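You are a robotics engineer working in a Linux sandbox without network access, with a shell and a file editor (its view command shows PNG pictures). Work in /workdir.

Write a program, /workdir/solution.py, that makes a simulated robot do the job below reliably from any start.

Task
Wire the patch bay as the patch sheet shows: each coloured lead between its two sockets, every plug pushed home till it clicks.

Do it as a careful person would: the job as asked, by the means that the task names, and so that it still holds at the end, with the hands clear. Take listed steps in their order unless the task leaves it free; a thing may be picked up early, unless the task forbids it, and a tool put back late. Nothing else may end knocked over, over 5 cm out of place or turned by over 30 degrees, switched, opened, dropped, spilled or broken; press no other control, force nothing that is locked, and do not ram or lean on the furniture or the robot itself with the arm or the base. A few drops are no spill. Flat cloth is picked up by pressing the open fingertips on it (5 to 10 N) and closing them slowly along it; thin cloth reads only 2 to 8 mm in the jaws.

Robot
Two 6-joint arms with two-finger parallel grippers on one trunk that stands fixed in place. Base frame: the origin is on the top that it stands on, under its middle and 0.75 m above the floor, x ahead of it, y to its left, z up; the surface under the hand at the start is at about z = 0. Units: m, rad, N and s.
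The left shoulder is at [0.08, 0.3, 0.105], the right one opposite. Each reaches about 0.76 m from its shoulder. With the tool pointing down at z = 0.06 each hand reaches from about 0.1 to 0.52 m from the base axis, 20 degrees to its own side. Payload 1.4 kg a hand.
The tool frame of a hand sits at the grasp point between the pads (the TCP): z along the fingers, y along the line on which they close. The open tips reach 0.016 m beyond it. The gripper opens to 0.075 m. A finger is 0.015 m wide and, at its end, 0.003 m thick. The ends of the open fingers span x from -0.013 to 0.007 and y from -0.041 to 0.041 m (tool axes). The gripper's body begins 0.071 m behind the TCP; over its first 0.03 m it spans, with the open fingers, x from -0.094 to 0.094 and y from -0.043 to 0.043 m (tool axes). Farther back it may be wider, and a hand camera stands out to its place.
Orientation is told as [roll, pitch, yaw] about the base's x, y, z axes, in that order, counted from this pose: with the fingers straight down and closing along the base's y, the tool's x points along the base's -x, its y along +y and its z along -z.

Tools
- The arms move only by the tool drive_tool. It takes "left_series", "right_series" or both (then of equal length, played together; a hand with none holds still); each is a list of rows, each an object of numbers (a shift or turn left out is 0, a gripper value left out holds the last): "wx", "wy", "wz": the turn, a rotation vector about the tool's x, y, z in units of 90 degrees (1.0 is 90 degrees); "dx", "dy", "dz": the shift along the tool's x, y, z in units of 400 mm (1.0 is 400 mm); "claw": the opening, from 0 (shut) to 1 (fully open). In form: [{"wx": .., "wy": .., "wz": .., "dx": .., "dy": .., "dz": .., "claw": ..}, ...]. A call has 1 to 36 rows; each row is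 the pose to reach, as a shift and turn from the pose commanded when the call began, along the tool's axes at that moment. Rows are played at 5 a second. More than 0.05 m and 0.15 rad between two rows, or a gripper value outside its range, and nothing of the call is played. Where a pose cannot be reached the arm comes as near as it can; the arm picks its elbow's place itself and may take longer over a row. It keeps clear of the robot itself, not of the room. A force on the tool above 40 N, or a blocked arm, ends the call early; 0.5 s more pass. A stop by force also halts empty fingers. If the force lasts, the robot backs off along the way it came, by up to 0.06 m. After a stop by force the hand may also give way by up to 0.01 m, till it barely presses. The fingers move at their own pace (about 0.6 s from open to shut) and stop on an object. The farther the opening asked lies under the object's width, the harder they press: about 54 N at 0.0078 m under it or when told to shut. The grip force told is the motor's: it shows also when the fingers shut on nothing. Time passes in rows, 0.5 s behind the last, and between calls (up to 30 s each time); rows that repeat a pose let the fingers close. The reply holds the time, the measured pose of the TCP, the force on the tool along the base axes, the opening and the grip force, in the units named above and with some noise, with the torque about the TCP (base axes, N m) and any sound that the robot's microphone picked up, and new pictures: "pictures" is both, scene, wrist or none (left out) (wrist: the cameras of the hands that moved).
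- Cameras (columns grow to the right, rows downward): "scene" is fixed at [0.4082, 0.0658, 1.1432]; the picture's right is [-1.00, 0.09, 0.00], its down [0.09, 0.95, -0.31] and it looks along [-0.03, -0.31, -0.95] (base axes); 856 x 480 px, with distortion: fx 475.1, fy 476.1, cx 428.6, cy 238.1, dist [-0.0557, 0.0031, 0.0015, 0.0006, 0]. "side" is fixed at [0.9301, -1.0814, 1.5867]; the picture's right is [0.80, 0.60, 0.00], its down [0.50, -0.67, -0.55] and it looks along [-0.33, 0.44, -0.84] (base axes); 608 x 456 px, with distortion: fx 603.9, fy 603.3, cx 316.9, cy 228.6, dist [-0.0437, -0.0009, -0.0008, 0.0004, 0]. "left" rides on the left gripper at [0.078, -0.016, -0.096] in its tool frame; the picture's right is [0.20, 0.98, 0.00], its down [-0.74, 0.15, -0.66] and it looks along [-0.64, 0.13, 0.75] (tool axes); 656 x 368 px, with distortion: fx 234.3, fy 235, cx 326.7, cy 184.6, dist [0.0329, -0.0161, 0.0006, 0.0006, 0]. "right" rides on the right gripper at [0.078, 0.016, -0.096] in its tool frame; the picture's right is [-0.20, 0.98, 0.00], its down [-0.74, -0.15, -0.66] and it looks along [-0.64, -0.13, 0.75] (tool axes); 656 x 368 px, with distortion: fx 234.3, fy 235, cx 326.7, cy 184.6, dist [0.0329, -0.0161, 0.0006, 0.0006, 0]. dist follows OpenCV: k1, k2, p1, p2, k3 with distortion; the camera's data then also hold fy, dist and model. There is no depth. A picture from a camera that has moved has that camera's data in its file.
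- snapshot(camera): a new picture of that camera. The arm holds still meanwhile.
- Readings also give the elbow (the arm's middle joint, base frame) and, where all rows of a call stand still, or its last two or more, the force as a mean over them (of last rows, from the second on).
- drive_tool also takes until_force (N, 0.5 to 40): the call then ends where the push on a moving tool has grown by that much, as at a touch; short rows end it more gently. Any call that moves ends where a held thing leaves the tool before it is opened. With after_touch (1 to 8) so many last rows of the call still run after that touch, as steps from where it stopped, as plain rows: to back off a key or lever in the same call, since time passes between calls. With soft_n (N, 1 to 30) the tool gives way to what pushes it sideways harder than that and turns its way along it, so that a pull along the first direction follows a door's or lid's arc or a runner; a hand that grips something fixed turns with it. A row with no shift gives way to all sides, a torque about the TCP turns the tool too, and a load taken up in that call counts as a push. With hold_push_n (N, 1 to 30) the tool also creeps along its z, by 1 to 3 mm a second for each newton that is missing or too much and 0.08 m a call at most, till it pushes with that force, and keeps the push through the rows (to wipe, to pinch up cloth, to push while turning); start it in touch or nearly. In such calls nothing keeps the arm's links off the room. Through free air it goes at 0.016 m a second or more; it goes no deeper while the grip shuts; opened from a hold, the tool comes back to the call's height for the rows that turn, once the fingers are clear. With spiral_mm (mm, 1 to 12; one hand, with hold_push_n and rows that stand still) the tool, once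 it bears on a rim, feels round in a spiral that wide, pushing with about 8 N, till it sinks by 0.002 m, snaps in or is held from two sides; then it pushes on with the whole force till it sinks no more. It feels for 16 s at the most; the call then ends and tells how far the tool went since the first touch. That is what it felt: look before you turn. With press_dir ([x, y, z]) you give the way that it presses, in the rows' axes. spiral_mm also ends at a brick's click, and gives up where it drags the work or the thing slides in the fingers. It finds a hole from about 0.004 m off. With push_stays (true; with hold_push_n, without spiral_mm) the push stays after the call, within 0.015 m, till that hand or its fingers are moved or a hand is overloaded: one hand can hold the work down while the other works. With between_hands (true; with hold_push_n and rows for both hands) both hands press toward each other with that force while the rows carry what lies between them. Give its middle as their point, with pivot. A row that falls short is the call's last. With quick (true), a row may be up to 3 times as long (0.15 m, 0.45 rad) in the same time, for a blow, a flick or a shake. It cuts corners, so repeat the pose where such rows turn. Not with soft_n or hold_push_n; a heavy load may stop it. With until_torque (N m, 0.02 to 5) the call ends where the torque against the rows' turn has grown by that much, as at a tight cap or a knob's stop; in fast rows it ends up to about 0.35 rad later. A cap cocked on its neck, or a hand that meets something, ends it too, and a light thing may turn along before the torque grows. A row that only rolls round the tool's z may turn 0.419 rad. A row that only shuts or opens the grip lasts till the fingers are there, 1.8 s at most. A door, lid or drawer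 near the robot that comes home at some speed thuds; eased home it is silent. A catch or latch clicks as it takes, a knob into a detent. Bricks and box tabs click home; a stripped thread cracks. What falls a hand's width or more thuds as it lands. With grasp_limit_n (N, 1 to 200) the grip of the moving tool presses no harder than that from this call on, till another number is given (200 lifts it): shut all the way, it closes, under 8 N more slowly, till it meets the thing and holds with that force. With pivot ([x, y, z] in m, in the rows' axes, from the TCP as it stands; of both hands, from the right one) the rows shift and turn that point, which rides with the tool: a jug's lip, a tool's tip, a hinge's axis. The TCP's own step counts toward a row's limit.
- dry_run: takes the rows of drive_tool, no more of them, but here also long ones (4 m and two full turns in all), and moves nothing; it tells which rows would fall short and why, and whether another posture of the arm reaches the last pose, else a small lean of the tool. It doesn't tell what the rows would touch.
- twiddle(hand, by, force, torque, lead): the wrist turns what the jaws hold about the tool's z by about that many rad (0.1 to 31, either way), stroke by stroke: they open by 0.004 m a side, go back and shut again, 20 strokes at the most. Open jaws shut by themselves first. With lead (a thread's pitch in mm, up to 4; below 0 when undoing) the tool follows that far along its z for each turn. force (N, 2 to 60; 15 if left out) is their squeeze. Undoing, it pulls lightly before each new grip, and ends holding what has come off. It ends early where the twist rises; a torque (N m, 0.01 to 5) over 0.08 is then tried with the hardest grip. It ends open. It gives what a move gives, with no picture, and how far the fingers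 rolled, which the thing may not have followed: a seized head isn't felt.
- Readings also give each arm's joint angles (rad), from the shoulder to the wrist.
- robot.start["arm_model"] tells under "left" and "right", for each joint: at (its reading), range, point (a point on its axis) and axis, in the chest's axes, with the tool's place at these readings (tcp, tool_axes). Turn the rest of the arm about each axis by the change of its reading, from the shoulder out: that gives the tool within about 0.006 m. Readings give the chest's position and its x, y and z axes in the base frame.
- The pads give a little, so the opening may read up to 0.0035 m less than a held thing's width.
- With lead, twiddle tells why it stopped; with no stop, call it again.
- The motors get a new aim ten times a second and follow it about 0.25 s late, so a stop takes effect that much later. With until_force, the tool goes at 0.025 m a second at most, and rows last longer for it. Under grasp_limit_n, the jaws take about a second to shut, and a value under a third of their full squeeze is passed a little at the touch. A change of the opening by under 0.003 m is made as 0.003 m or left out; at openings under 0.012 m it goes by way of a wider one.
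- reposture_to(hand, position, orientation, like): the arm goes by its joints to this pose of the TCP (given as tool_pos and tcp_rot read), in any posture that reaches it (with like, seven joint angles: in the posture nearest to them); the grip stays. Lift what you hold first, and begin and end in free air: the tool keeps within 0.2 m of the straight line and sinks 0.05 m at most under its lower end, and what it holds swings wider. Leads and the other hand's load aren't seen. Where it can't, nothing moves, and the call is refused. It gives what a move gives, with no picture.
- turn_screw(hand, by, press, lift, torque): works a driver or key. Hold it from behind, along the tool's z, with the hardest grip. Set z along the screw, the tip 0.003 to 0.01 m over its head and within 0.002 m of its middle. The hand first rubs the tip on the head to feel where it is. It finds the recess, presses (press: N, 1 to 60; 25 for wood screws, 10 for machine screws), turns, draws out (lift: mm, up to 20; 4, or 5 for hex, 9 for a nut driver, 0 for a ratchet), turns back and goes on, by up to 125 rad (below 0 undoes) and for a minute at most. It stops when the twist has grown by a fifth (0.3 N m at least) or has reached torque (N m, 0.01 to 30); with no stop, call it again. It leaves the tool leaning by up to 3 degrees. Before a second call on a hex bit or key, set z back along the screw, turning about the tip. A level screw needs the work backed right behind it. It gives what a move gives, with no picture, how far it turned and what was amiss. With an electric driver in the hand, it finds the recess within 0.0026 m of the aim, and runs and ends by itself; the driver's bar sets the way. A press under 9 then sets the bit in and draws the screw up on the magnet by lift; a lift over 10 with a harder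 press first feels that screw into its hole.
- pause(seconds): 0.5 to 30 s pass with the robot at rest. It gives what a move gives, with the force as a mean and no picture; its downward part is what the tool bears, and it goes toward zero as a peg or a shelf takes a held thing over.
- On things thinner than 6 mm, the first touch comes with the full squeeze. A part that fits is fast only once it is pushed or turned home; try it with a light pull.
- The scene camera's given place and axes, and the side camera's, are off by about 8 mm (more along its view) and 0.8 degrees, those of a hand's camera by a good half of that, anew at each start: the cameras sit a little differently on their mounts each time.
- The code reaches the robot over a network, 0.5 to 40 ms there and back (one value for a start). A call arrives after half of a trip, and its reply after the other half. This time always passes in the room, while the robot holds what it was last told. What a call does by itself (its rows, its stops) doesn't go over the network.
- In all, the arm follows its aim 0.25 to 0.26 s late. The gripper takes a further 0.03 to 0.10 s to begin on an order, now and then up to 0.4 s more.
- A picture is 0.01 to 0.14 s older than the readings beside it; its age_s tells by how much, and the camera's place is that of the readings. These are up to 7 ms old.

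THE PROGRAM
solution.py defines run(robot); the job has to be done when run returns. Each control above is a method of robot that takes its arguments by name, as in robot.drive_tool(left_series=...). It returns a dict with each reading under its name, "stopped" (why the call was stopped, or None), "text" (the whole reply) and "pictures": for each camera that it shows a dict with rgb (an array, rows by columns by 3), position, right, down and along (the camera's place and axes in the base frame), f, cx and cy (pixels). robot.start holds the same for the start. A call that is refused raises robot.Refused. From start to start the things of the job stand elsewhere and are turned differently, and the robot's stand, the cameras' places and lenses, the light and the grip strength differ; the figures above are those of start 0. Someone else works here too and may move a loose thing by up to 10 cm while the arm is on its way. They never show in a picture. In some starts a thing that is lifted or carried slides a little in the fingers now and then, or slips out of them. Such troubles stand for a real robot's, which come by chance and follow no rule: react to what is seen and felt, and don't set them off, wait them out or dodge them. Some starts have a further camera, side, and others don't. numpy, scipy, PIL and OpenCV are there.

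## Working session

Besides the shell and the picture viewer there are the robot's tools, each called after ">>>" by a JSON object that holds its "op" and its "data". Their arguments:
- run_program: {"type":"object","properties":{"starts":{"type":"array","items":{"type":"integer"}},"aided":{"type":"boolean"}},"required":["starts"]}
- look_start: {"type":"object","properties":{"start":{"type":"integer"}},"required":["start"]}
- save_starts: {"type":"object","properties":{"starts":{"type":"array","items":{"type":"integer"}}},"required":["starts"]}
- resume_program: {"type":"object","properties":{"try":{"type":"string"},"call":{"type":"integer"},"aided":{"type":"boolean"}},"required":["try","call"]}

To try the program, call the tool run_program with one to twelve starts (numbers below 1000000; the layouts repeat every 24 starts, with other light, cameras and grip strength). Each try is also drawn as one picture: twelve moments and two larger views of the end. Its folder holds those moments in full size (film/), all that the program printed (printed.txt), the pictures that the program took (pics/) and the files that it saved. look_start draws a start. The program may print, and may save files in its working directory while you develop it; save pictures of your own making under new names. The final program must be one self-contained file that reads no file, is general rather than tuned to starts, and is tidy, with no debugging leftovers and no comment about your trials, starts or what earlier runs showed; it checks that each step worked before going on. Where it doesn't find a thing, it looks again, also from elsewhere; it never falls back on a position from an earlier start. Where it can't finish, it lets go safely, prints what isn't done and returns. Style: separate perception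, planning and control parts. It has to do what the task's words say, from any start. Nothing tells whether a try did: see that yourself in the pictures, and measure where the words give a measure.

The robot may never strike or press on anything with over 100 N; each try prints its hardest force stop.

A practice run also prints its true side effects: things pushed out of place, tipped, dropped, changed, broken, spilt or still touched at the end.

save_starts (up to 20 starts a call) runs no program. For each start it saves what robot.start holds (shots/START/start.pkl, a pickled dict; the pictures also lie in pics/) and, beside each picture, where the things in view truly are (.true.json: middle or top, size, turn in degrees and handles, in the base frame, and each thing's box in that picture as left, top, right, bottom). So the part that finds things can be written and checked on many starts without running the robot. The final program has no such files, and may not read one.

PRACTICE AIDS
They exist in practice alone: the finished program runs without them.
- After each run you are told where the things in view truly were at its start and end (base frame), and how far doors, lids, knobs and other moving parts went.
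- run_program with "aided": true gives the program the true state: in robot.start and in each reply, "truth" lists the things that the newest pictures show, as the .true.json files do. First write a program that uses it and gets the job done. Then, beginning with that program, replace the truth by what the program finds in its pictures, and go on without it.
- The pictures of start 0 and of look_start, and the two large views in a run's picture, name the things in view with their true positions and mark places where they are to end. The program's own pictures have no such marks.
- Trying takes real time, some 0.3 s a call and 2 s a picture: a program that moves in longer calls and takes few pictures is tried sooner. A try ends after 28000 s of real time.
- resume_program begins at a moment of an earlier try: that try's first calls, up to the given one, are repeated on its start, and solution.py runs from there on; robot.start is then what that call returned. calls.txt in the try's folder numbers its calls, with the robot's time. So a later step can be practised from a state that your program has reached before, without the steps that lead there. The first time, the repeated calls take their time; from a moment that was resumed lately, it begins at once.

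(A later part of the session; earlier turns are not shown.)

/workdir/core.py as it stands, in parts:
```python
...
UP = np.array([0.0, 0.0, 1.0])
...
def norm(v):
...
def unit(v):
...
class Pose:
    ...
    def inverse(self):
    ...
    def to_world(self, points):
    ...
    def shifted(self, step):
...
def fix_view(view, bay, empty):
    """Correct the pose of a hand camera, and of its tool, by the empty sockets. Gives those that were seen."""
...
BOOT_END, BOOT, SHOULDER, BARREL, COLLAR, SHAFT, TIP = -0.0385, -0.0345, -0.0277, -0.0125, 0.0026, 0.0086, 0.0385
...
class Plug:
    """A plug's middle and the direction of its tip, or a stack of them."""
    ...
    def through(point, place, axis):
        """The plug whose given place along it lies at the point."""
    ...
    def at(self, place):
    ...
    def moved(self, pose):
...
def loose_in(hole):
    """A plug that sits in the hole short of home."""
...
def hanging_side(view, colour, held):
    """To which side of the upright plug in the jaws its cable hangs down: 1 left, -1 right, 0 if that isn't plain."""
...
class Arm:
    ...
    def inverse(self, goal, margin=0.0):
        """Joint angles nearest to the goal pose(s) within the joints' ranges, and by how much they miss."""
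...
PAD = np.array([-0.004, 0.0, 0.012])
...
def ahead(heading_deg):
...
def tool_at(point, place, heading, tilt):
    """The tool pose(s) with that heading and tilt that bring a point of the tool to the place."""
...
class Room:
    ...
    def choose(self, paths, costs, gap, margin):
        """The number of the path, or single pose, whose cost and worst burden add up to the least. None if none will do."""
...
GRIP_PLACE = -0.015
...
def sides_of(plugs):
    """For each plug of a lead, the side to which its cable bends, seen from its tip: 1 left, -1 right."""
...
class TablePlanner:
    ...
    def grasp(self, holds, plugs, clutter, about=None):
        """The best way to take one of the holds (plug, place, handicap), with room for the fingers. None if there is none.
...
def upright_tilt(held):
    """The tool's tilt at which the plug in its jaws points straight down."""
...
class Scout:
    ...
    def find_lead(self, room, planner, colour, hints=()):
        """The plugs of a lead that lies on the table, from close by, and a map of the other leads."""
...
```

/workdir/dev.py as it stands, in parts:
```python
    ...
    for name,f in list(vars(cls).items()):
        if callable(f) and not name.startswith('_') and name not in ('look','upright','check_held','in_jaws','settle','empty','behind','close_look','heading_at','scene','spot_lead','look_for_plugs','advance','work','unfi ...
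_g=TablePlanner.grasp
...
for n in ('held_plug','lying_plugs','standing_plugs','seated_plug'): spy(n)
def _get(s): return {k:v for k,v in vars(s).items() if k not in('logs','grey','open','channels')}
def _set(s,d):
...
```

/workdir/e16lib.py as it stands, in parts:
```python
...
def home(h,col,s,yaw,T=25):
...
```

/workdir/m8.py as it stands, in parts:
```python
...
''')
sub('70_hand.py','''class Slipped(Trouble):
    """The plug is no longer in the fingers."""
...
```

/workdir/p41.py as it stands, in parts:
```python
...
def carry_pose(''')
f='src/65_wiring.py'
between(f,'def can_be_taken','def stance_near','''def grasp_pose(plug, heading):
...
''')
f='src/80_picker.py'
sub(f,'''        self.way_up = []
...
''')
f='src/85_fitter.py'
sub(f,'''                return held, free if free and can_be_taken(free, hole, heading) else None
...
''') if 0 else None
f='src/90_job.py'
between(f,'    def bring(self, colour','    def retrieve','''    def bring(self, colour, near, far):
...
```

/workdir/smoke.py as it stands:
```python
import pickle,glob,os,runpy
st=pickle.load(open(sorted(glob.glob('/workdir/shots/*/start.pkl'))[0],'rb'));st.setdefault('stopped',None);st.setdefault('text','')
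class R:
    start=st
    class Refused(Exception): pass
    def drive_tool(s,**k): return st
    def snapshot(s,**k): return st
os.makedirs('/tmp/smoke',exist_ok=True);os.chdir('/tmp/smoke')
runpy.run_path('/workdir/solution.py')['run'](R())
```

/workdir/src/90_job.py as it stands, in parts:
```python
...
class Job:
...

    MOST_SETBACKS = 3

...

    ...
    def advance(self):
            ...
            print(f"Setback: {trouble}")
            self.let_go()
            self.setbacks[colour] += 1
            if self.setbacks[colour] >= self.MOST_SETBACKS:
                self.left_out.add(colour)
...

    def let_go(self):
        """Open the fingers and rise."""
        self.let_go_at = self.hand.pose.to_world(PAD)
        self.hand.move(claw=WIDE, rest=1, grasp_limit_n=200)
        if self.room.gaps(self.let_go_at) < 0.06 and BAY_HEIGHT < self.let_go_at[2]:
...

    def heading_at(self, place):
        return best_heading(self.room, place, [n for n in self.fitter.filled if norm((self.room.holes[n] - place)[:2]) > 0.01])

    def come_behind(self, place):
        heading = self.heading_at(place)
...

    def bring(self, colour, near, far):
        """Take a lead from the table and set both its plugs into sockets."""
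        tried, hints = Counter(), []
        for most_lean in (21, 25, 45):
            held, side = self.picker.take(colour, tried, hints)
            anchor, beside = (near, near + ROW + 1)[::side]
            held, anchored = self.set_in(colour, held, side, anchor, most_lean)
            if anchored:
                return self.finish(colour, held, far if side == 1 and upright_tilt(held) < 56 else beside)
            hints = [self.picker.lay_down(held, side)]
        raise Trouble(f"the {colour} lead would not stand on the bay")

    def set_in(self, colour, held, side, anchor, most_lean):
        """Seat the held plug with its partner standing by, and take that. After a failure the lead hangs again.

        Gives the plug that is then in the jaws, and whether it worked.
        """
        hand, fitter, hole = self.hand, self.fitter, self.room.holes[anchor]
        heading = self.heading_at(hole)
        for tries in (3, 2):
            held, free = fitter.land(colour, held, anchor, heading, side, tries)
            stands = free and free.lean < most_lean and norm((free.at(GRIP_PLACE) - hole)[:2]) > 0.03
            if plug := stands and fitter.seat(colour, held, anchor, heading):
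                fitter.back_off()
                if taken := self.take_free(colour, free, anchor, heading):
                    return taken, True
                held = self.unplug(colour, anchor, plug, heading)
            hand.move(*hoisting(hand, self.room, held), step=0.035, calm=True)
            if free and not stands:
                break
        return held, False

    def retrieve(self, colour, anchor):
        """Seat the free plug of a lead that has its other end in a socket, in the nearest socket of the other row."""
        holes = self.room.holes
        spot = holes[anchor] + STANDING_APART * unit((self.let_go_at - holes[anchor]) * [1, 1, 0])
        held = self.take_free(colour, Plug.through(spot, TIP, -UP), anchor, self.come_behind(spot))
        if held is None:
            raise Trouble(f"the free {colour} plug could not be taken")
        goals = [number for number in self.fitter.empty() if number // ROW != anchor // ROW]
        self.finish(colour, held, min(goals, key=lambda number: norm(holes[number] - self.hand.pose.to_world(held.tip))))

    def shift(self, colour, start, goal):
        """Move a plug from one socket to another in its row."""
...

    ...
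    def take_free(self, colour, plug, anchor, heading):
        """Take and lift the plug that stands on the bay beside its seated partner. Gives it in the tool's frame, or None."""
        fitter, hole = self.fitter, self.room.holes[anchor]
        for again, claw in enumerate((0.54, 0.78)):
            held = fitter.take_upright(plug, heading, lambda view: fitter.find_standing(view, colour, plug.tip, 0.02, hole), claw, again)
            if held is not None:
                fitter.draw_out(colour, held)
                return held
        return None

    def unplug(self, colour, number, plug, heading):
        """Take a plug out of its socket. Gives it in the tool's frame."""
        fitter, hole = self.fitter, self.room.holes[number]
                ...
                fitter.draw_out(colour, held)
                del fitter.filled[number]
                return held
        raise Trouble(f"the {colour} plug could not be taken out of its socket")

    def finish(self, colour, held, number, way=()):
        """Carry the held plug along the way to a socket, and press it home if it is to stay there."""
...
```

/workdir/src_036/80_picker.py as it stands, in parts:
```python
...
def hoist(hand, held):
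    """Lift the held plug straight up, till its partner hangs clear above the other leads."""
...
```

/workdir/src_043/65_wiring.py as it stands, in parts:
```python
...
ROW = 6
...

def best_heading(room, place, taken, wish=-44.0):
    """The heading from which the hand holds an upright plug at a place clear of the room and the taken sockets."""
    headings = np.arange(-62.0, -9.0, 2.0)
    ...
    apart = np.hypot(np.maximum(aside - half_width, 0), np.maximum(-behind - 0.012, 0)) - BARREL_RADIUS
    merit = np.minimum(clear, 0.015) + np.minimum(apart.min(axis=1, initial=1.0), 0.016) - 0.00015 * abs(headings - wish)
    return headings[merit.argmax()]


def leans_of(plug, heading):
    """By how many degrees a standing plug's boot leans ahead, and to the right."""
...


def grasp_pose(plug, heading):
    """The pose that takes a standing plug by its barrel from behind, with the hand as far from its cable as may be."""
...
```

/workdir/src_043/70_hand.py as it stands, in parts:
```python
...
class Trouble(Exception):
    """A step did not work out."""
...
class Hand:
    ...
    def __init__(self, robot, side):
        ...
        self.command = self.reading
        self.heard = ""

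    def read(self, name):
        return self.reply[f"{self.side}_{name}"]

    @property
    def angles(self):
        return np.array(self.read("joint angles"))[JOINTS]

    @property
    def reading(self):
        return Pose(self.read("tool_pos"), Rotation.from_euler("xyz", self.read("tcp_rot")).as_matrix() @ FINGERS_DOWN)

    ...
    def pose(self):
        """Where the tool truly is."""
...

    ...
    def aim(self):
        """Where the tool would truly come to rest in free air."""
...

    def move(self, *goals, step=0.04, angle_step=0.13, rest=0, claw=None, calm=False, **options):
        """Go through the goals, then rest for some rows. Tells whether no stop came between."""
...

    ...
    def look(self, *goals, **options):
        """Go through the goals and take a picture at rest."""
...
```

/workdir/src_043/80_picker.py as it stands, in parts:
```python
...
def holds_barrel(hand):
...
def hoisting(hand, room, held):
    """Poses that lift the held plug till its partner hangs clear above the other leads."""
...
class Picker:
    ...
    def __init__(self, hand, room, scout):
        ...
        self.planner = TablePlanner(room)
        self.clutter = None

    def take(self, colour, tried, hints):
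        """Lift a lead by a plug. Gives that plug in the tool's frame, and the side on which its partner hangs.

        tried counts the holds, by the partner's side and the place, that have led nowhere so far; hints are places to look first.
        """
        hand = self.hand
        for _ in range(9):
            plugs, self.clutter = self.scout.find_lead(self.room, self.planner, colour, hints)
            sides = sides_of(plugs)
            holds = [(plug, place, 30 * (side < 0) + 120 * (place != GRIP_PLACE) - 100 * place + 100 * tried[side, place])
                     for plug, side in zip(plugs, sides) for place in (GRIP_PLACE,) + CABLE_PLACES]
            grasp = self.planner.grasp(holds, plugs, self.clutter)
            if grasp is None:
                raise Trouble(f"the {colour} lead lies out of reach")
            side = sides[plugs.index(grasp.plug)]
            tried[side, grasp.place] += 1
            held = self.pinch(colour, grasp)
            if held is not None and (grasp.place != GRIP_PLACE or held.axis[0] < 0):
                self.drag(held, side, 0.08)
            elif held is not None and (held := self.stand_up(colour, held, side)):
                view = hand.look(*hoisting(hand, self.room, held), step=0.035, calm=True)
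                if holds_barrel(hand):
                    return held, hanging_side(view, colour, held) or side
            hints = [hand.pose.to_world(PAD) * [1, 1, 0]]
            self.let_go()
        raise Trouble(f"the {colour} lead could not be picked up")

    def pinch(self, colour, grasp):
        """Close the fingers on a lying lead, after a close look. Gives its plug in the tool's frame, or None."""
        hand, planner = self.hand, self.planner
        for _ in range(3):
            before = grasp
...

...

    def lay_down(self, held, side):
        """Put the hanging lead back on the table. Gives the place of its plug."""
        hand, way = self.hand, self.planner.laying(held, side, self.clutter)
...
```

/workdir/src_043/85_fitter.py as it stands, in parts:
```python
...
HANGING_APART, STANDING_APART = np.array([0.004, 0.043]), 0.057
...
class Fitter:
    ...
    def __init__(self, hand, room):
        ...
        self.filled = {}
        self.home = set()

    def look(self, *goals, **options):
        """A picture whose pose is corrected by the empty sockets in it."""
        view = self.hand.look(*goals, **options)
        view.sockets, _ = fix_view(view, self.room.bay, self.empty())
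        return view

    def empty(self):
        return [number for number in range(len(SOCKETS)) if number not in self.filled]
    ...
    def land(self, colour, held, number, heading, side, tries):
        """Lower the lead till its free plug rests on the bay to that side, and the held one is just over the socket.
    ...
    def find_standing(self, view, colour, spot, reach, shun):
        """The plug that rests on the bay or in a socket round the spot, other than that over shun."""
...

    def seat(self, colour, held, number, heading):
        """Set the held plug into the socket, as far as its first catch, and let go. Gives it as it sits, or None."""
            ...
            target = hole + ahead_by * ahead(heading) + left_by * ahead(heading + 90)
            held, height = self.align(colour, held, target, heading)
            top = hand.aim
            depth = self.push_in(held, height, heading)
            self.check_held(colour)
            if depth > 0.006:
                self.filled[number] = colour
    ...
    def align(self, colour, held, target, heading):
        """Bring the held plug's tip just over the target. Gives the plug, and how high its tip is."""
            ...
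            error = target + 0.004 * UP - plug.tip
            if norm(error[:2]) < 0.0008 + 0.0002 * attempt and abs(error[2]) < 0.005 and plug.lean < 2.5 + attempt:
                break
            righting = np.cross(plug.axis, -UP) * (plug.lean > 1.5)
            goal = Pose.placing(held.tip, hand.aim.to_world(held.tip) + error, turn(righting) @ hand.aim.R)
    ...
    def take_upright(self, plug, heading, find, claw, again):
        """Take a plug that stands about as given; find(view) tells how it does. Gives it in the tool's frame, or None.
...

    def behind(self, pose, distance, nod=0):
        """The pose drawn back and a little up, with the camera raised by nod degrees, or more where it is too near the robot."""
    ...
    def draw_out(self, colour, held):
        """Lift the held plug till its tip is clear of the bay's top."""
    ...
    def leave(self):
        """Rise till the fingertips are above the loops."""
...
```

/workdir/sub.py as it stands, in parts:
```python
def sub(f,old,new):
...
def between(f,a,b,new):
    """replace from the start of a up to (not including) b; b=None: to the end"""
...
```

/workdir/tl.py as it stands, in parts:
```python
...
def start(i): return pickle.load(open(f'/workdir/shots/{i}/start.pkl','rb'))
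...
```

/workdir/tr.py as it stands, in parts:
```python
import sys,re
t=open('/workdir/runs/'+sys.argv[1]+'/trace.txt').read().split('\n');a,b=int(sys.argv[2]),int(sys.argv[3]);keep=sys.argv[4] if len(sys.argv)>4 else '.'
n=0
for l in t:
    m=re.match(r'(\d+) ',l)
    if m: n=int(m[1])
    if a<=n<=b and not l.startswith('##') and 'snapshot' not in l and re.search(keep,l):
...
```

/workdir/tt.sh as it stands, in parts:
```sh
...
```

```bash
cd /workdir && python3 - <<'E'
from sub import *
# hand: snag
sub('70_hand.py','''        self.heard = ""

    def read(''','''        self.heard = ""

    def read(''')
sub('70_hand.py','''    def move(self, *goals, step=0.04''','''    @property
    def snagged(self):
        """Whether something has stopped the last move, or keeps the hand well off its aim."""
        return bool(self.reply.get("stopped")) or norm(self.command.p - self.reading.p) > 0.013

    def move(self, *goals, step=0.04''')
# planning
sub('65_wiring.py','''def leans_of(plug, heading):''','''def ahead_of(plug, hole, heading):
    """By how many degrees a standing plug lies ahead of abreast with the hole, and to which side of it."""
    apart = plug.at(GRIP_PLACE) - hole
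    aside = apart @ ahead(heading + 90)
    return np.degrees(np.arctan2(apart @ ahead(heading), abs(aside))), np.sign(aside)


def facing_heading(room, plug, hole, heading):
    """The heading near the given one from which the hand meets the loop between a standing plug and a hole squarely enough.

    Else the leading edge of a finger runs into the loop. None if the arm can't turn so far.
    """
    skew, side = ahead_of(plug, hole, heading)
    turns = np.arange(0.0, 61.0, 3.0)
    turns = turns[skew - turns < 33]
    poses = tool_at(PAD, plug.at(GRIP_PLACE) - 0.02 * ahead(heading - side * turns), heading - side * turns, 50.0)
    best = room.choose(poses, abs(skew - turns - 15) / 10, 0.004, 0.03)
    return None if best is None else heading - side * turns[best]


def square_way(start, goal, heading):
    """Poses from the start to the goal that go sideways while they are farthest back along the heading."""
    along = (goal.to_world(PAD) - start.to_world(PAD)) @ ahead(heading)
    corner = goal.shifted(-along * ahead(heading)) if along > 0 else start.shifted(along * ahead(heading))
    return [start, corner, goal] if abs(along) > 0.008 else [start, goal]


def leans_of(plug, heading):''')
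# fitter
sub('85_fitter.py','''        view.sockets, _ = fix_view(view, self.room.bay, self.empty())
        return view
''','''        view.sockets, _ = fix_view(view, self.room.bay, self.empty())
        self.view = view
        return view
''')
sub('85_fitter.py','''        self.home = set()
''','''        self.home = set()
        self.view = None
''')
sub('85_fitter.py','''    def seat(self, colour, held, number, heading):''','''    def find_free(self, view, colour, near, hole):
        """The plug that stands near a point, beside its partner in the hole, if it is upright enough to be taken."""
        plug = self.find_standing(view, colour, near, 0.02, hole)
        return plug if plug and plug.lean < 36 and plug.score > 0.88 else None

    def step_back(self, colour, free, hole):
        """Back off from the plug just seated in the hole. Gives its partner as it stands now, or None if that has fallen."""
        views = self.view, self.look(self.behind(self.hand.aim, 0.028), step=0.02)
        return self.find_free(views[1], colour, free.tip, hole) or self.find_free(views[0], colour, free.tip, hole)

    def seat(self, colour, held, number, heading):''')
sub('85_fitter.py','''            held, height = self.align(colour, held, target, heading)
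            top = hand.aim
''','''            held, height = self.align(colour, held, target, heading)
            if hand.snagged or abs(height) > 0.014:
                break
            top = hand.aim
''')
sub('85_fitter.py','''            if norm(error[:2]) < 0.0008 + 0.0002 * attempt and abs(error[2]) < 0.005 and plug.lean < 2.5 + attempt:
                break
''','''            aligned = norm(error[:2]) < 0.0008 + 0.0002 * attempt and abs(error[2]) < 0.005 and plug.lean < 2.5 + attempt
            if aligned or hand.snagged:
                break
''')
between('85_fitter.py','''        hand = self.hand
        for _ in range(3):
            view = self.look(self.behind(grasp_pose''','''    def behind(''','''        hand = self.hand
        for _ in range(3):
            way = square_way(hand.aim, self.behind(grasp_pose(plug, heading), 0.032 + 0.01 * again, 15 * again), heading)
            view = self.look(*way[1:], step=0.02, claw=claw)
            if hand.snagged:
                hand.move(*way[-2::-1], step=0.02)
                return None
            before, plug = plug, find(view)
            if plug is None:
                return None
            if norm(plug.at(-0.017) - before.at(-0.017)) < 0.012:
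                break
        goal = grasp_pose(plug, heading).shifted(hand.pose.p - view.tool.p + 0.004 * again * ahead(heading))
        hand.move(goal, step=0.012, rest=1)
        if not hand.snagged:
            if norm(goal.p - hand.pose.p) > 0.004:
                hand.move(hand.aim.shifted(goal.p - hand.pose.p), step=0.01, rest=1)
            guess = plug.moved(hand.pose.shifted(view.tool.p - view.reckoned.p).inverse())
            hand.move(claw=0, rest=2)
            if holds_barrel(hand):
                return Plug(guess.middle * [1, 0, 1], guess.axis * [1, 0, 1])
            hand.move(claw=claw, rest=1)
        hand.move(way[-1], step=0.02)
        return None

''')
# job
between('90_job.py','''    def heading_at(self, place):''','''    def come_behind(''','''    def heading_at(self, place, swing=0.0):
        taken = [number for number in self.fitter.filled if norm((self.room.holes[number] - place)[:2]) > 0.01]
        return best_heading(self.room, place, taken, swing)

''')
sub('65_wiring.py','def best_heading(room, place, taken, wish=-44.0):\n    """The heading from which the hand holds an upright plug at a place clear of the room and the taken sockets."""',
 'def best_heading(room, place, taken, swing):\n    """The heading, near the usual one plus swing, that holds an upright plug at a place clear of the room and the taken sockets."""')
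sub('65_wiring.py','abs(headings - wish)','abs(headings - USUAL_HEADING - swing)')
sub('65_wiring.py','ROW = 6\n','ROW = 6\nUSUAL_HEADING = -44.0\n')
between('90_job.py','''    def bring(self''','''    def shift(self''','''    def bring(self, colour, near, far):
        """Take a lead from the table and set both its plugs into sockets."""
        held, side = self.picker.take(colour)
        anchor, beside = (near, near + ROW + 1)[::side]
        held, anchored = self.set_in(colour, held, side, anchor, 21 + 4 * self.setbacks[colour])
        if not anchored:
            self.picker.lay_down(colour, held, side)
            raise Trouble(f"the {colour} lead would not stand on the bay")
        self.finish(colour, held, far if side == 1 and upright_tilt(held) < 56 else beside)

    def set_in(self, colour, held, side, anchor, most_lean):
        """Seat the held plug with its partner standing by, and take that. After a failure the lead hangs again.

        Gives the plug that is then in the jaws, and whether it worked.
        """
        hand, fitter, hole = self.hand, self.fitter, self.room.holes[anchor]
        swing = 0.0
        for tries in (3, 2):
            heading = self.heading_at(hole, swing)
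            held, free = fitter.land(colour, held, anchor, heading, side, tries)
            stands = free and free.lean < most_lean and norm((free.at(GRIP_PLACE) - hole)[:2]) > 0.03
            if free:
                skew, side_now = ahead_of(free, hole, heading)
                swing = side_now * np.clip(skew - 15, 0, 35)
            if plug := stands and facing_heading(self.room, free, hole, heading) is not None and fitter.seat(colour, held, anchor, heading):
                if (free := fitter.step_back(colour, free, hole)) and (taken := self.take_free(colour, free, anchor, heading)):
                    return taken, True
                held = self.unplug(colour, anchor, plug, heading)
            hand.move(*hoisting(hand, self.room, held), step=0.035, calm=True)
            if free and not stands:
                break
        return held, False

    def retrieve(self, colour, anchor):
        """Seat the free plug of a lead that has one end in a socket. Failing that, take the lead out and lay it down."""
        holes, fitter = self.room.holes, self.fitter
        spot = holes[anchor] + STANDING_APART * unit((self.let_go_at - holes[anchor]) * [1, 1, 0])
        heading = self.come_behind(spot)
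        if held := self.take_free(colour, Plug.through(spot, TIP, -UP), anchor, heading):
            goals = [number for number in fitter.empty() if number // ROW != anchor // ROW]
            return self.finish(colour, held, min(goals, key=lambda number: norm(holes[number] - self.hand.pose.to_world(held.tip))))
        fitter.leave()
        held = self.unplug(colour, anchor, loose_in(holes[anchor]), self.come_behind(holes[anchor]))
        self.picker.lay_down(colour, held, self.picker.hoist(colour, held) or 1)

''')
between('90_job.py','''        fitter, hole = self.fitter, self.room.holes[anchor]
        for again, claw in enumerate((0.54''','''    def unplug(''','''        fitter, hole = self.fitter, self.room.holes[anchor]
        heading = facing_heading(self.room, plug, hole, heading) or heading
        for again, claw in enumerate((0.54, 0.78)):
            held = fitter.take_upright(plug, heading, lambda view: fitter.find_free(view, colour, plug.tip, hole), claw, again)
            if held is not None:
                fitter.draw_out(colour, held)
                return held
        return None

''')
sub('90_job.py','''                del fitter.filled[number]
''','''                del fitter.filled[number]
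                fitter.home.discard(number)
''')
sub('90_job.py','MOST_SETBACKS = 3','MOST_SETBACKS = 5')
# picker
between('80_picker.py','''        self.clutter = None

''','''            sides = sides_of(plugs)''','''        self.clutter = None
        self.tried, self.last_seen = Counter(), {}

    def take(self, colour):
        """Lift a lead by a plug. Gives that plug in the tool's frame, and the side on which its partner hangs.

        Holds that have been tried on this lead before are the less likely to be chosen again.
        """
        hand, tried = self.hand, self.tried
        for _ in range(7):
            plugs, self.clutter = self.scout.find_lead(self.room, self.planner, colour, self.last_seen.get(colour, []))
''')
sub('80_picker.py','100 * tried[side, place]','100 * tried[colour, side, place]')
sub('80_picker.py','tried[side, grasp.place] += 1','tried[colour, side, grasp.place] += 1')
between('80_picker.py','''                view = hand.look(*hoisting(''','''        raise Trouble(f"the {colour} lead could not be picked up")''','''                side = self.hoist(colour, held) or side
                if holds_barrel(hand):
                    return held, side
            self.let_go(colour)
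''')
sub('80_picker.py','''    def pinch(self''','''    def hoist(self, colour, held):
        """Lift the lead clear. Tells on which side the free plug hangs: 1 left, -1 right, 0 if that isn't plain."""
        return hanging_side(self.hand.look(*hoisting(self.hand, self.room, held), step=0.035, calm=True), colour, held)

    def pinch(self''')
sub('80_picker.py','''    def let_go(self):
        """Open the fingers, and rise from the table."""
        hand = self.hand
''','''    def let_go(self, colour):
        """Open the fingers, note where the lead is left, and rise from the table."""
        hand = self.hand
        self.last_seen[colour] = [hand.pose.to_world(PAD) * [1, 1, 0]]
''')
sub('80_picker.py','''    def lay_down(self, held, side):
        """Put the hanging lead back on the table. Gives the place of its plug."""''','''    def lay_down(self, colour, held, side):
        """Put the hanging lead back on the table."""''')
sub('80_picker.py','''        self.let_go()
        return way[-1].to_world(PAD) * [1, 1, 0]
''','''        self.let_go(colour)
''')
E
grep -n "let_go" src/*.py
```

```text
src/80_picker.py:54:            self.let_go(colour)
src/80_picker.py:153:    def let_go(self, colour):
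src/80_picker.py:172:        self.let_go(colour)
src/90_job.py:37:            self.let_go()
src/90_job.py:44:    def let_go(self):
src/90_job.py:46:        self.let_go_at = self.hand.pose.to_world(PAD)
src/90_job.py:48:        if self.room.gaps(self.let_go_at) < 0.06 and BAY_HEIGHT < self.let_go_at[2]:
src/90_job.py:52:            self.picker.let_go()
src/90_job.py:100:        spot = holes[anchor] + STANDING_APART * unit((self.let_go_at - holes[anchor]) * [1, 1, 0])
src/90_job.py:204:        job.let_go()
```

```bash
cd /workdir && python3 - <<'E'
from sub import *
sub('80_picker.py','''    def let_go(self, colour):
        """Open the fingers, note where the lead is left, and rise from the table."""
        hand = self.hand
        self.last_seen[colour] = [hand.pose.to_world(PAD) * [1, 1, 0]]
''','''    def let_go(self):
        """Open the fingers, and rise from the table."""
        hand = self.hand
''')
sub('80_picker.py','''                    return held, side
            self.let_go(colour)
''','''                    return held, side
            self.leave(colour)
''')
sub('80_picker.py','''        self.let_go(colour)
''','''        self.leave(colour)
''')
sub('80_picker.py','''    def lay_down(self''','''    def leave(self, colour):
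        """Let go of a lead on the table, and note where."""
        self.last_seen[colour] = [self.hand.pose.to_world(PAD) * [1, 1, 0]]
        self.let_go()

    def lay_down(self''')
sub('dev.py',"'advance','work','unfinished')","'advance','work','unfinished','find_free')")
sub('dev.py',"if k not in('logs','grey','open','channels')}","if k not in('logs','grey','open','channels')}")
E
sed -i 's/^LAST=30/LAST=3/' e24.py; python3 build.py dev.py e24.py && timeout 500 python3 smoke.py | tail -3
```

```text
undefined: []
TROUBLE 11 the sockets could not be made out
cpu 2
```

>>> {"op": "run_program", "data": {"starts": [2419,2422,43,46], "aided": true}}

```text
start 2419: the program ran to its end; ended at 243 s after 116 calls; force stops 0; side effects: none; picture: runs/044_start2419/film.png
truly, at the start (base frame, m): purple patch lead middle [0.33, -0.591, 0.004]; purple jack plug middle [0.233, -0.615, 0.007], turned 93.0 degrees; purple jack plug middle [0.23, -0.567, 0.007], turned 93.0 degrees; yellow patch lead middle [0.413, -0.507, 0.004]; yellow jack plug middle [0.323, -0.554, 0.007], turned 104.0 degrees; yellow jack plug middle [0.311, -0.507, 0.007], turned 104.0 degrees; white patch lead middle [0.266, -0.058, 0.006]; white jack plug middle [0.198, -0.138, 0.007], turned 128.0 degrees; white jack plug middle [0.174, -0.099, 0.007], turned 128.0 degrees; blue patch lead middle [0.241, -0.01, 0.006]; blue jack plug middle [0.142, -0.014, 0.007], turned 79.0 degrees; blue jack plug middle [0.143, 0.021, 0.007], turned 84.0 degrees; orange patch lead middle [0.434, 0.179, 0.004]; orange jack plug middle [0.335, 0.153, 0.007], turned 91.0 degrees; orange jack plug middle [0.334, 0.201, 0.007], turned 91.0 degrees; burnt valve middle [0.2, 0.48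, 0.044], turned 90.0 degrees
truly, at the end (base frame, m): purple patch lead middle [0.33, -0.591, 0.004]; purple jack plug middle [0.233, -0.615, 0.007], turned 93.0 degrees; purple jack plug middle [0.23, -0.567, 0.007], turned 93.0 degrees; yellow patch lead middle [0.413, -0.507, 0.004]; yellow jack plug middle [0.323, -0.554, 0.007], turned 104.0 degrees; yellow jack plug middle [0.311, -0.507, 0.007], turned 104.0 degrees; white patch lead middle [0.225, -0.029, 0.004]; white jack plug middle [0.271, -0.117, 0.007], turned -166.0 degrees; white jack plug middle [0.254, -0.122, 0.007], turned -147.0 degrees; blue patch lead middle [0.409, -0.11, 0.015]; blue jack plug middle [0.357, -0.057, 0.007], turned 3.0 degrees; blue jack plug middle [0.329, -0.07, 0.013], turned 94.0 degrees; orange patch lead middle [0.434, 0.179, 0.004]; orange jack plug middle [0.335, 0.153, 0.007], turned 91.0 degrees; orange jack plug middle [0.334, 0.201, 0.007], turned 91.0 degrees; thumb nut middle [0.248, 0.604, 0.134], turned 90.0 degrees
56 Setback: the blue lead would not stand on the bay ; bbl 120 ; 90 Setback: the blue lead would not stand on the bay ; bbl 201 ; 112 Setback: the blue lead was not found on the table ; bbl 238 ; left ['yellow', 'orange', 'purple', 'blue', 'white']
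cpu 20

start 2422: the program ran to its end; ended at 281 s after 175 calls; force stops 0; side effects: none; picture: runs/044_start2422/film.png
truly, at the start (base frame, m): purple patch lead middle [0.398, -0.573, 0.004]; purple jack plug middle [0.312, -0.628, 0.007], turned 109.0 degrees; purple jack plug middle [0.296, -0.583, 0.007], turned 109.0 degrees; yellow patch lead middle [0.451, -0.466, 0.003]; yellow jack plug middle [0.369, -0.526, 0.007], turned 113.0 degrees; yellow jack plug middle [0.351, -0.482, 0.007], turned 113.0 degrees; white patch lead middle [0.266, -0.122, 0.004]; white jack plug middle [0.176, -0.172, 0.007], turned 101.0 degrees; white jack plug middle [0.166, -0.125, 0.007], turned 101.0 degrees; blue patch lead middle [0.258, 0.056, 0.004]; blue jack plug middle [0.181, 0.003, 0.007], turned 123.0 degrees; blue jack plug middle [0.155, 0.044, 0.007], turned 123.0 degrees; orange patch lead middle [0.387, 0.116, 0.004]; orange jack plug middle [0.289, 0.088, 0.007], turned 93.0 degrees; orange jack plug middle [0.287, 0.136, 0.007], turned 93.0 degrees; burnt valve middle [0.2, 0.48, 0.044], turned 90.0 degrees
truly, at the end (base frame, m): purple patch lead middle [0.398, -0.573, 0.004]; purple jack plug middle [0.312, -0.628, 0.007], turned 109.0 degrees; purple jack plug middle [0.296, -0.583, 0.007], turned 109.0 degrees; yellow patch lead middle [0.3, -0.357, 0.158]; yellow jack plug middle [0.27, -0.355, 0.068], turned 44.0 degrees; yellow jack plug middle [0.309, -0.354, 0.054], turned 36.0 degrees; white patch lead middle [0.266, -0.122, 0.004]; white jack plug middle [0.176, -0.172, 0.007], turned 101.0 degrees; white jack plug middle [0.166, -0.125, 0.007], turned 101.0 degrees; blue patch lead middle [0.28, -0.427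, 0.147]; blue jack plug middle [0.271, -0.398, 0.066], turned 46.0 degrees; blue jack plug middle [0.309, -0.398, 0.054], turned 31.0 degrees; orange patch lead middle [0.302, -0.29, 0.157]; orange jack plug middle [0.271, -0.312, 0.066], turned 42.0 degrees; orange jack plug middle [0.309, -0.269, 0.054], turned 37.0 degrees; burnt valve middle [0.2, 0.48, 0.044], turned 90.0 degrees
bbl 112 ; bye 187 ; bor 277 ; left ['yellow', 'orange', 'purple', 'blue', 'white']
cpu 20

start 43: the program ran to its end; ended at 250 s after 114 calls; force stops 0; side effects: none; picture: runs/044_start43/film.png
truly, at the start (base frame, m): purple patch lead middle [0.33, -0.591, 0.004]; purple jack plug middle [0.233, -0.615, 0.007], turned 93.0 degrees; purple jack plug middle [0.23, -0.567, 0.007], turned 93.0 degrees; yellow patch lead middle [0.413, -0.507, 0.004]; yellow jack plug middle [0.323, -0.554, 0.007], turned 104.0 degrees; yellow jack plug middle [0.311, -0.507, 0.007], turned 104.0 degrees; white patch lead middle [0.266, -0.058, 0.006]; white jack plug middle [0.198, -0.138, 0.007], turned 128.0 degrees; white jack plug middle [0.174, -0.099, 0.007], turned 128.0 degrees; blue patch lead middle [0.241, -0.01, 0.006]; blue jack plug middle [0.142, -0.014, 0.007], turned 79.0 degrees; blue jack plug middle [0.143, 0.021, 0.007], turned 84.0 degrees; orange patch lead middle [0.434, 0.179, 0.004]; orange jack plug middle [0.335, 0.153, 0.007], turned 91.0 degrees; orange jack plug middle [0.334, 0.201, 0.007], turned 91.0 degrees; burnt valve middle [0.2, 0.48, 0.044], turned 90.0 degrees
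truly, at the end (base frame, m): purple patch lead middle [0.33, -0.591, 0.004]; purple jack plug middle [0.233, -0.615, 0.007], turned 93.0 degrees; purple jack plug middle [0.23, -0.567, 0.007], turned 93.0 degrees; yellow patch lead middle [0.413, -0.507, 0.004]; yellow jack plug middle [0.323, -0.554, 0.007], turned 104.0 degrees; yellow jack plug middle [0.311, -0.507, 0.007], turned 104.0 degrees; white patch lead middle [0.238, 0.063, 0.004]; white jack plug middle [0.266, -0.037, 0.007], turned -177.0 degrees; white jack plug middle [0.218, -0.036, 0.007], turned -179.0 degrees; blue patch lead middle [0.315, -0.069, 0.014]; blue jack plug middle [0.246, -0.034, 0.007], turned 24.0 degrees; blue jack plug middle [0.229, -0.055, 0.016], turned 114.0 degrees; orange patch lead middle [0.434, 0.179, 0.004]; orange jack plug middle [0.335, 0.153, 0.007], turned 91.0 degrees; orange jack plug middle [0.334, 0.201, 0.007], turned 91.0 degrees; burnt valve middle [0.2, 0.48, 0.044], turned 90.0 degrees
39 Setback: the blue lead would not stand on the bay ; bbl 88 ; 69 Setback: the blue lead would not stand on the bay ; bbl 158 ; 110 Setback: the blue lead would not stand on the bay ; bbl 248 ; left ['yellow', 'orange', 'purple', 'blue', 'white']
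cpu 22

start 46: the program ran to its end; ended at 194 s after 114 calls; force stops 0; side effects: none; picture: runs/044_start46/film.png
truly, at the start (base frame, m): purple patch lead middle [0.398, -0.573, 0.004]; purple jack plug middle [0.312, -0.628, 0.007], turned 109.0 degrees; purple jack plug middle [0.296, -0.583, 0.007], turned 109.0 degrees; yellow patch lead middle [0.451, -0.466, 0.003]; yellow jack plug middle [0.369, -0.526, 0.007], turned 113.0 degrees; yellow jack plug middle [0.351, -0.482, 0.007], turned 113.0 degrees; white patch lead middle [0.266, -0.122, 0.004]; white jack plug middle [0.176, -0.172, 0.007], turned 101.0 degrees; white jack plug middle [0.166, -0.125, 0.007], turned 101.0 degrees; blue patch lead middle [0.258, 0.056, 0.004]; blue jack plug middle [0.181, 0.003, 0.007], turned 123.0 degrees; blue jack plug middle [0.155, 0.044, 0.007], turned 123.0 degrees; orange patch lead middle [0.387, 0.116, 0.004]; orange jack plug middle [0.289, 0.088, 0.007], turned 93.0 degrees; orange jack plug middle [0.287, 0.136, 0.007], turned 93.0 degrees; valve holder middle [0.2, 0.48, 0.012], turned 90.0 degrees
truly, at the end (base frame, m): purple patch lead middle [0.398, -0.573, 0.004]; purple jack plug middle [0.312, -0.628, 0.007], turned 109.0 degrees; purple jack plug middle [0.296, -0.583, 0.007], turned 109.0 degrees; yellow patch lead middle [0.451, -0.466, 0.003]; yellow jack plug middle [0.369, -0.526, 0.007], turned 113.0 degrees; yellow jack plug middle [0.351, -0.482, 0.007], turned 113.0 degrees; white patch lead middle [0.266, -0.122, 0.004]; white jack plug middle [0.176, -0.172, 0.007], turned 101.0 degrees; white jack plug middle [0.166, -0.125, 0.007], turned 101.0 degrees; blue patch lead middle [0.28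, -0.43, 0.143]; blue jack plug middle [0.271, -0.398, 0.065], turned 50.0 degrees; blue jack plug middle [0.309, -0.398, 0.054], turned 41.0 degrees; orange patch lead middle [0.387, 0.116, 0.004]; orange jack plug middle [0.289, 0.088, 0.007], turned 93.0 degrees; orange jack plug middle [0.287, 0.136, 0.007], turned 93.0 degrees; valve holder middle [0.2, 0.48, 0.012], turned 90.0 degrees
37 Setback: the blue lead would not stand on the bay ; bbl 82 ; bbl 150 ; sbl 190 ; left ['yellow', 'orange', 'purple', 'blue', 'white']
cpu 16
```

```bash
cd /workdir && python3 t51.py 044; sh tt.sh 044_start43 11 110 '^[0-9]|grasp|hanging|held|##|find_lead' 150 | grep -v "take.find_lead\|swivel p\|set_in.land p" | head -70;  python3 pv.py 044_start43:14,16,21,24,25,41,43,50,53,72,80,90
```

```text
10 [[   3.36    4.54 -132.      4.26]
 [   4.8     6.7  -132.      9.3 ]
 [  10.5    38.    -89.     18.  ]
 [  31.2    58.2   -34.9    34.2 ]
 [  32.64   59.64  -34.18   35.64]]
e [3.02752051 3.6395778  3.70082555 3.72124147 3.74165739]
44_2419:25 1 (31, 24, -132, 15) [(46, 41, 13, 0), (36, 44, 32, -15), (0, 76, 48, -28)] nn 2
44_2419:75 0 (33, -45, -82, 30) [None, (43, -37, -39, -18), (14, -65, -30, -6)]  0
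44_2422:25 1 (6, 7, -34, 19) [None, (13, 4, 1, 20), (9, 26, 1, 9)] T 4
44_2422:80 1 (8, 51, -91, 11) [(3, 58, -2, 5)] T 2
44_2422:134 1 (5, 58, -95, 10) [(9, 62, 5, 6)] T 2
44_43:25 1 (12, 26, -132, 17) [(20, 46, 31, -5), (-4, 58, 48, -13), (0, 59, 27, -7)]  0
44_43:51 -1 (26, -39, -87, 34) [(32, -30, -18, -32), None, (31, -28, -14, -31), None]  0
44_43:95 -1 (23, -37, -78, 36) [None, (19, 26, 13, -65), None]  0
44_46:25 0 (9, 4, -35, 19) [None, None]  0
44_46:54 0 (3, -60, -111, 3) [(2, -75, -3, 9)] T 4
11 p=[307 11 150] 45/20/-0 e=[1 -4 -0] w=75.0 
 < find_lead ((P([142.1 -14.4 7.2] [-0.98 0.19 0. ] 1.03), P([143.4 21.4 7.2] [-0.99 0.12 0. ] 0.99)), )
 grasp G([157 -17 7] -0.015 0.0 -11/-34)
15 take.pinch p=[159 -18 69] -11/-33/0 e=[2 -0 2] w=28.5 
16 take.pinch p=[157 -18 32] -11/-33/0 e=[0 -1 2] w=28.5 
 grasp G([155 -19 7] -0.015 0.0 -11/-34)
17 take.pinch p=[157 -18 7] -11/-34/0 e=[1 -1 2] w=28.5 
18 take.pinch p=[156 -19 7] -11/-34/0 e=[1 -1 2] w=12.7 
19 stand_up.drag p=[235 14 17] -11/-34/-0 e=[-2 0 8] w=12.7 
24 take.stand_up p=[257 41 82] -20/55/-0 e=[-2 -2 -3] w=12.7 
 held th=57 [11.7 -1.2 19.8] 0.87 tip [252.9 41.4 26.2] lean 1.4 n 0 fix [0.0 0.0 0.0] T:[254 43 65]/1 [208 53 8]/81
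25 take.hoist p=[256 45 389] 41/56/-0 e=[-0 -0 -2] w=12.7 
 hanging 1 T:[250 45 371]/2 [242 73 239]/17 [117 31 102]
 held th=56 [11.9 -0.9 20.1] 0.98 tip [272.4 -396.8 57.3] lean 0.7 n 3 fix [2.0 1.0 0.6] T:[271 -396 96]/2 [328 -392 78]/32
 held th=55 [11.8 -0.6 19.9] 1.01 tip [273.3 -398.0 58.1] lean 0.6 n 2 fix [1.4 0.2 0.6] T:[272 -398 96]/1 [322 -377 69]/49
 held th=56 [11.6 -1.1 19.7] 0.97 tip [271.9 -397.3 58.5] lean 0.7 n 2 fix [1.6 0.0 0.3] T:[271 -397 97]/0 [319 -369 73]/32
35 bring.set_in p=[273 -397 388] -39/55/-1 e=[-2 2 -3] w=12.7 
36 bring.lay_down p=[287 -0 222] 21/55/-1 e=[1 -0 -4] w=12.7 
37 bring.lay_down p=[340 -47 30] -20/-12/-0 e=[-0 0 1] w=12.7 
38 leave.let_go p=[341 -46 31] -20/-12/-0 e=[1 1 2] w=28.8 
39 leave.let_go p=[341 -46 67] -20/-12/-0 e=[1 1 -3] w=28.8 
40 let_go p=[342 -45 68] -20/-12/-0 e=[2 2 -2] w=31.6 
41 let_go.let_go p=[342 -46 69] -20/-12/-0 e=[1 1 -1] w=28.8 
42 p=[342 -46 69] -20/-12/-0 e=[1 1 -1] w=28.8 
 < find_lead ((P([302.5 26.2 7.2] [-0.95 0.32 0. ] 0.93), P([319.1 -42.6 7.2] [-0.8 0.6 0. ] 0.91)), )
 grasp G([317 21 7] -0.015 0.0 -28/-34)
46 take.pinch p=[318 20 70] -27/-16/0 e=[1 -1 2] w=28.2 
47 take.pinch p=[316 20 30] -28/-29/-0 e=[-1 -1 0] w=28.2 
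 grasp G([317 20 7] -0.015 0.0 -28/-34)
48 take.pinch p=[319 22 8] -28/-33/0 e=[0 -0 3] w=28.2 
49 take.pinch p=[318 22 8] -28/-34/0 e=[-0 -0 2] w=12.7 
50 take.stand_up p=[311 47 82] -21/56/0 e=[-0 0 -1] w=12.7 
 held th=57 [8.8 -0.6 21.8] 0.93 tip [310.8 47.1 27.7] lean 1.9 n 0 fix [0.0 0.0 0.0] T:[341 3 26]/48 [312 47 68]/2
51 take.hoist p=[308 45 387] 35/57/-0 e=[-2 -0 -2] w=12.7 
 hanging -1 T:[348 31 283]/34 [304 48 370]/1 [70 -34 89]
 held th=59 [8.8 -0.7 22.1] 0.96 tip [309.4 -353.3 57.7] lean 2.1 n 4 fix [1.0 0.2 0.7] T:[289 -406 72]/39 [310 -354 96]/1
 held th=58 [8.8 -0.8 23.0] 0.93 tip [310.8 -353.3 57.1] lean 0.7 n 4 fix [1.1 0.5 0.7] T:[354 -402 44]/57 [310 -353 96]/1
58 bring.set_in p=[308 -352 386] -34/58/0 e=[-1 1 -4] w=12.7 
 held th=59 [8.6 -0.9 23.3] 0.95 tip [309.2 -353.7 57.6] lean 1.2 n 4 fix [1.1 0.4 0.8] T:[291 -405 73]/34 [308 -354 96]/1
 held th=59 [8.7 -0.9 22.5] 0.96 tip [309.1 -352.7 57.1] lean 0.3 n 4 fix [0.9 0.2 0.6] T:[288 -433 32]/42 [309 -352 95]/1
65 bring.set_in p=[309 -352 388] -39/59/-0 e=[1 -0 -2] w=12.7 
66 bring.lay_down p=[257 -97 223] 10/58/-0 e=[-0 0 -2] w=12.7 
67 bring.lay_down p=[319 -61 33] 10/-9/-0 e=[-0 -1 0] w=12.7 
68 leave.let_go p=[321 -61 33] 10/-9/-0 e=[1 -0 1] w=28.8 
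69 leave.let_go p=[319 -61 65] 10/-9/-0 e=[-1 -1 -5] w=28.8 
70 let_go p=[319 -62 66] 10/-8/-0 e=[-0 -1 -4] w=31.6 
71 let_go.let_go p=[320 -62 66] 10/-8/-0 e=[0 -1 -4] w=28.8 
72 p=[319 -62 66] 10/-8/-0 e=[0 -1 -4] w=28.8 
 < find_lead ((P([308.0 -63.9 7.2] [-0.95 -0.3 0. ] 0.97)), )
 grasp G([322 -59 7] -0.015 0.0 18/-10)
80 take.pinch p=[320 -58 66] 18/-8/-0 e=[-2 1 -2] w=28.8 
81 take.pinch p=[322 -57 31] 18/-10/-0 e=[-1 2 2] w=28.8 
 grasp G([324 -69 7] -0.015 -0.0035 9/-10)
82 take.pinch p=[323 -70 9] 9/-11/0 e=[-2 0 6] w=28.8 
83 take.pinch p=[323 -70 9] 9/-11/0 e=[-2 0 6] w=12.7 
84 stand_up.drag p=[328 -77 11] -50/-11/-0 e=[-2 3 3] w=12.7 
89 stand_up.drag p=[349 -5 13] -40/-35/0 e=[-0 -1 3] w=12.7 
94 take.stand_up p=[349 29 84] -31/54/1 e=[0 -0 1] w=12.7 
 held th=49 [7.6 -1.1 22.6] 0.83 tip [353.0 25.4 29.7] lean 5.1 n 0 fix [0.0 0.0 0.0] T:[363 0 23]/55 [351 28 70]/8
95 take.hoist p=[343 22 386] 20/58/-0 e=[-0 -1 -3] w=12.7 
 hanging -1 T:[375 -3 292]/36 [341 24 370]/12 [65 -34 79]
 held th=48 [7.7 -0.8 21.0] 0.86 tip [309.6 -353.3 58.1] lean 1.2 n 4 fix [1.1 0.2 0.2] T:[355 -389 44]/59 [310 -353 96]/2
99 bring.set_in p=[305 -351 385] -24/52/0 e=[-2 1 -3] w=12.7 
 held th=48 [7.6 -0.8 21.3] 0.86 tip [309.4 -354.4 58.5] lean 1.6 n 4 fix [1.0 0.2 0.7] T:[331 -401 55]/58 [311 -355 97]/1
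 held th=47 [7.7 -0.9 22.3] 0.89 tip [310.5 -353.6 56.9] lean 0.8 n 4 fix [0.9 -0.3 0.7] T:[310 -436 29]/43 [310 -353 95]/1
106 bring.set_in p=[308 -351 387] -25/52/0 e=[0 1 -2] w=12.7 
107 bring.lay_down p=[203 -96 224] 20/47/-0 e=[-1 1 -0] w=12.7 
108 bring.lay_down p=[257 -51 30] 20/-20/-0 e=[-0 0 -0] w=12.7 
109 leave.let_go p=[256 -51 30] 20/-20/0 e=[-1 0 0] w=28.8 
110 leave.let_go p=[259 -50 68] 20/-13/0 e=[2 1 -2] w=28.8 
```

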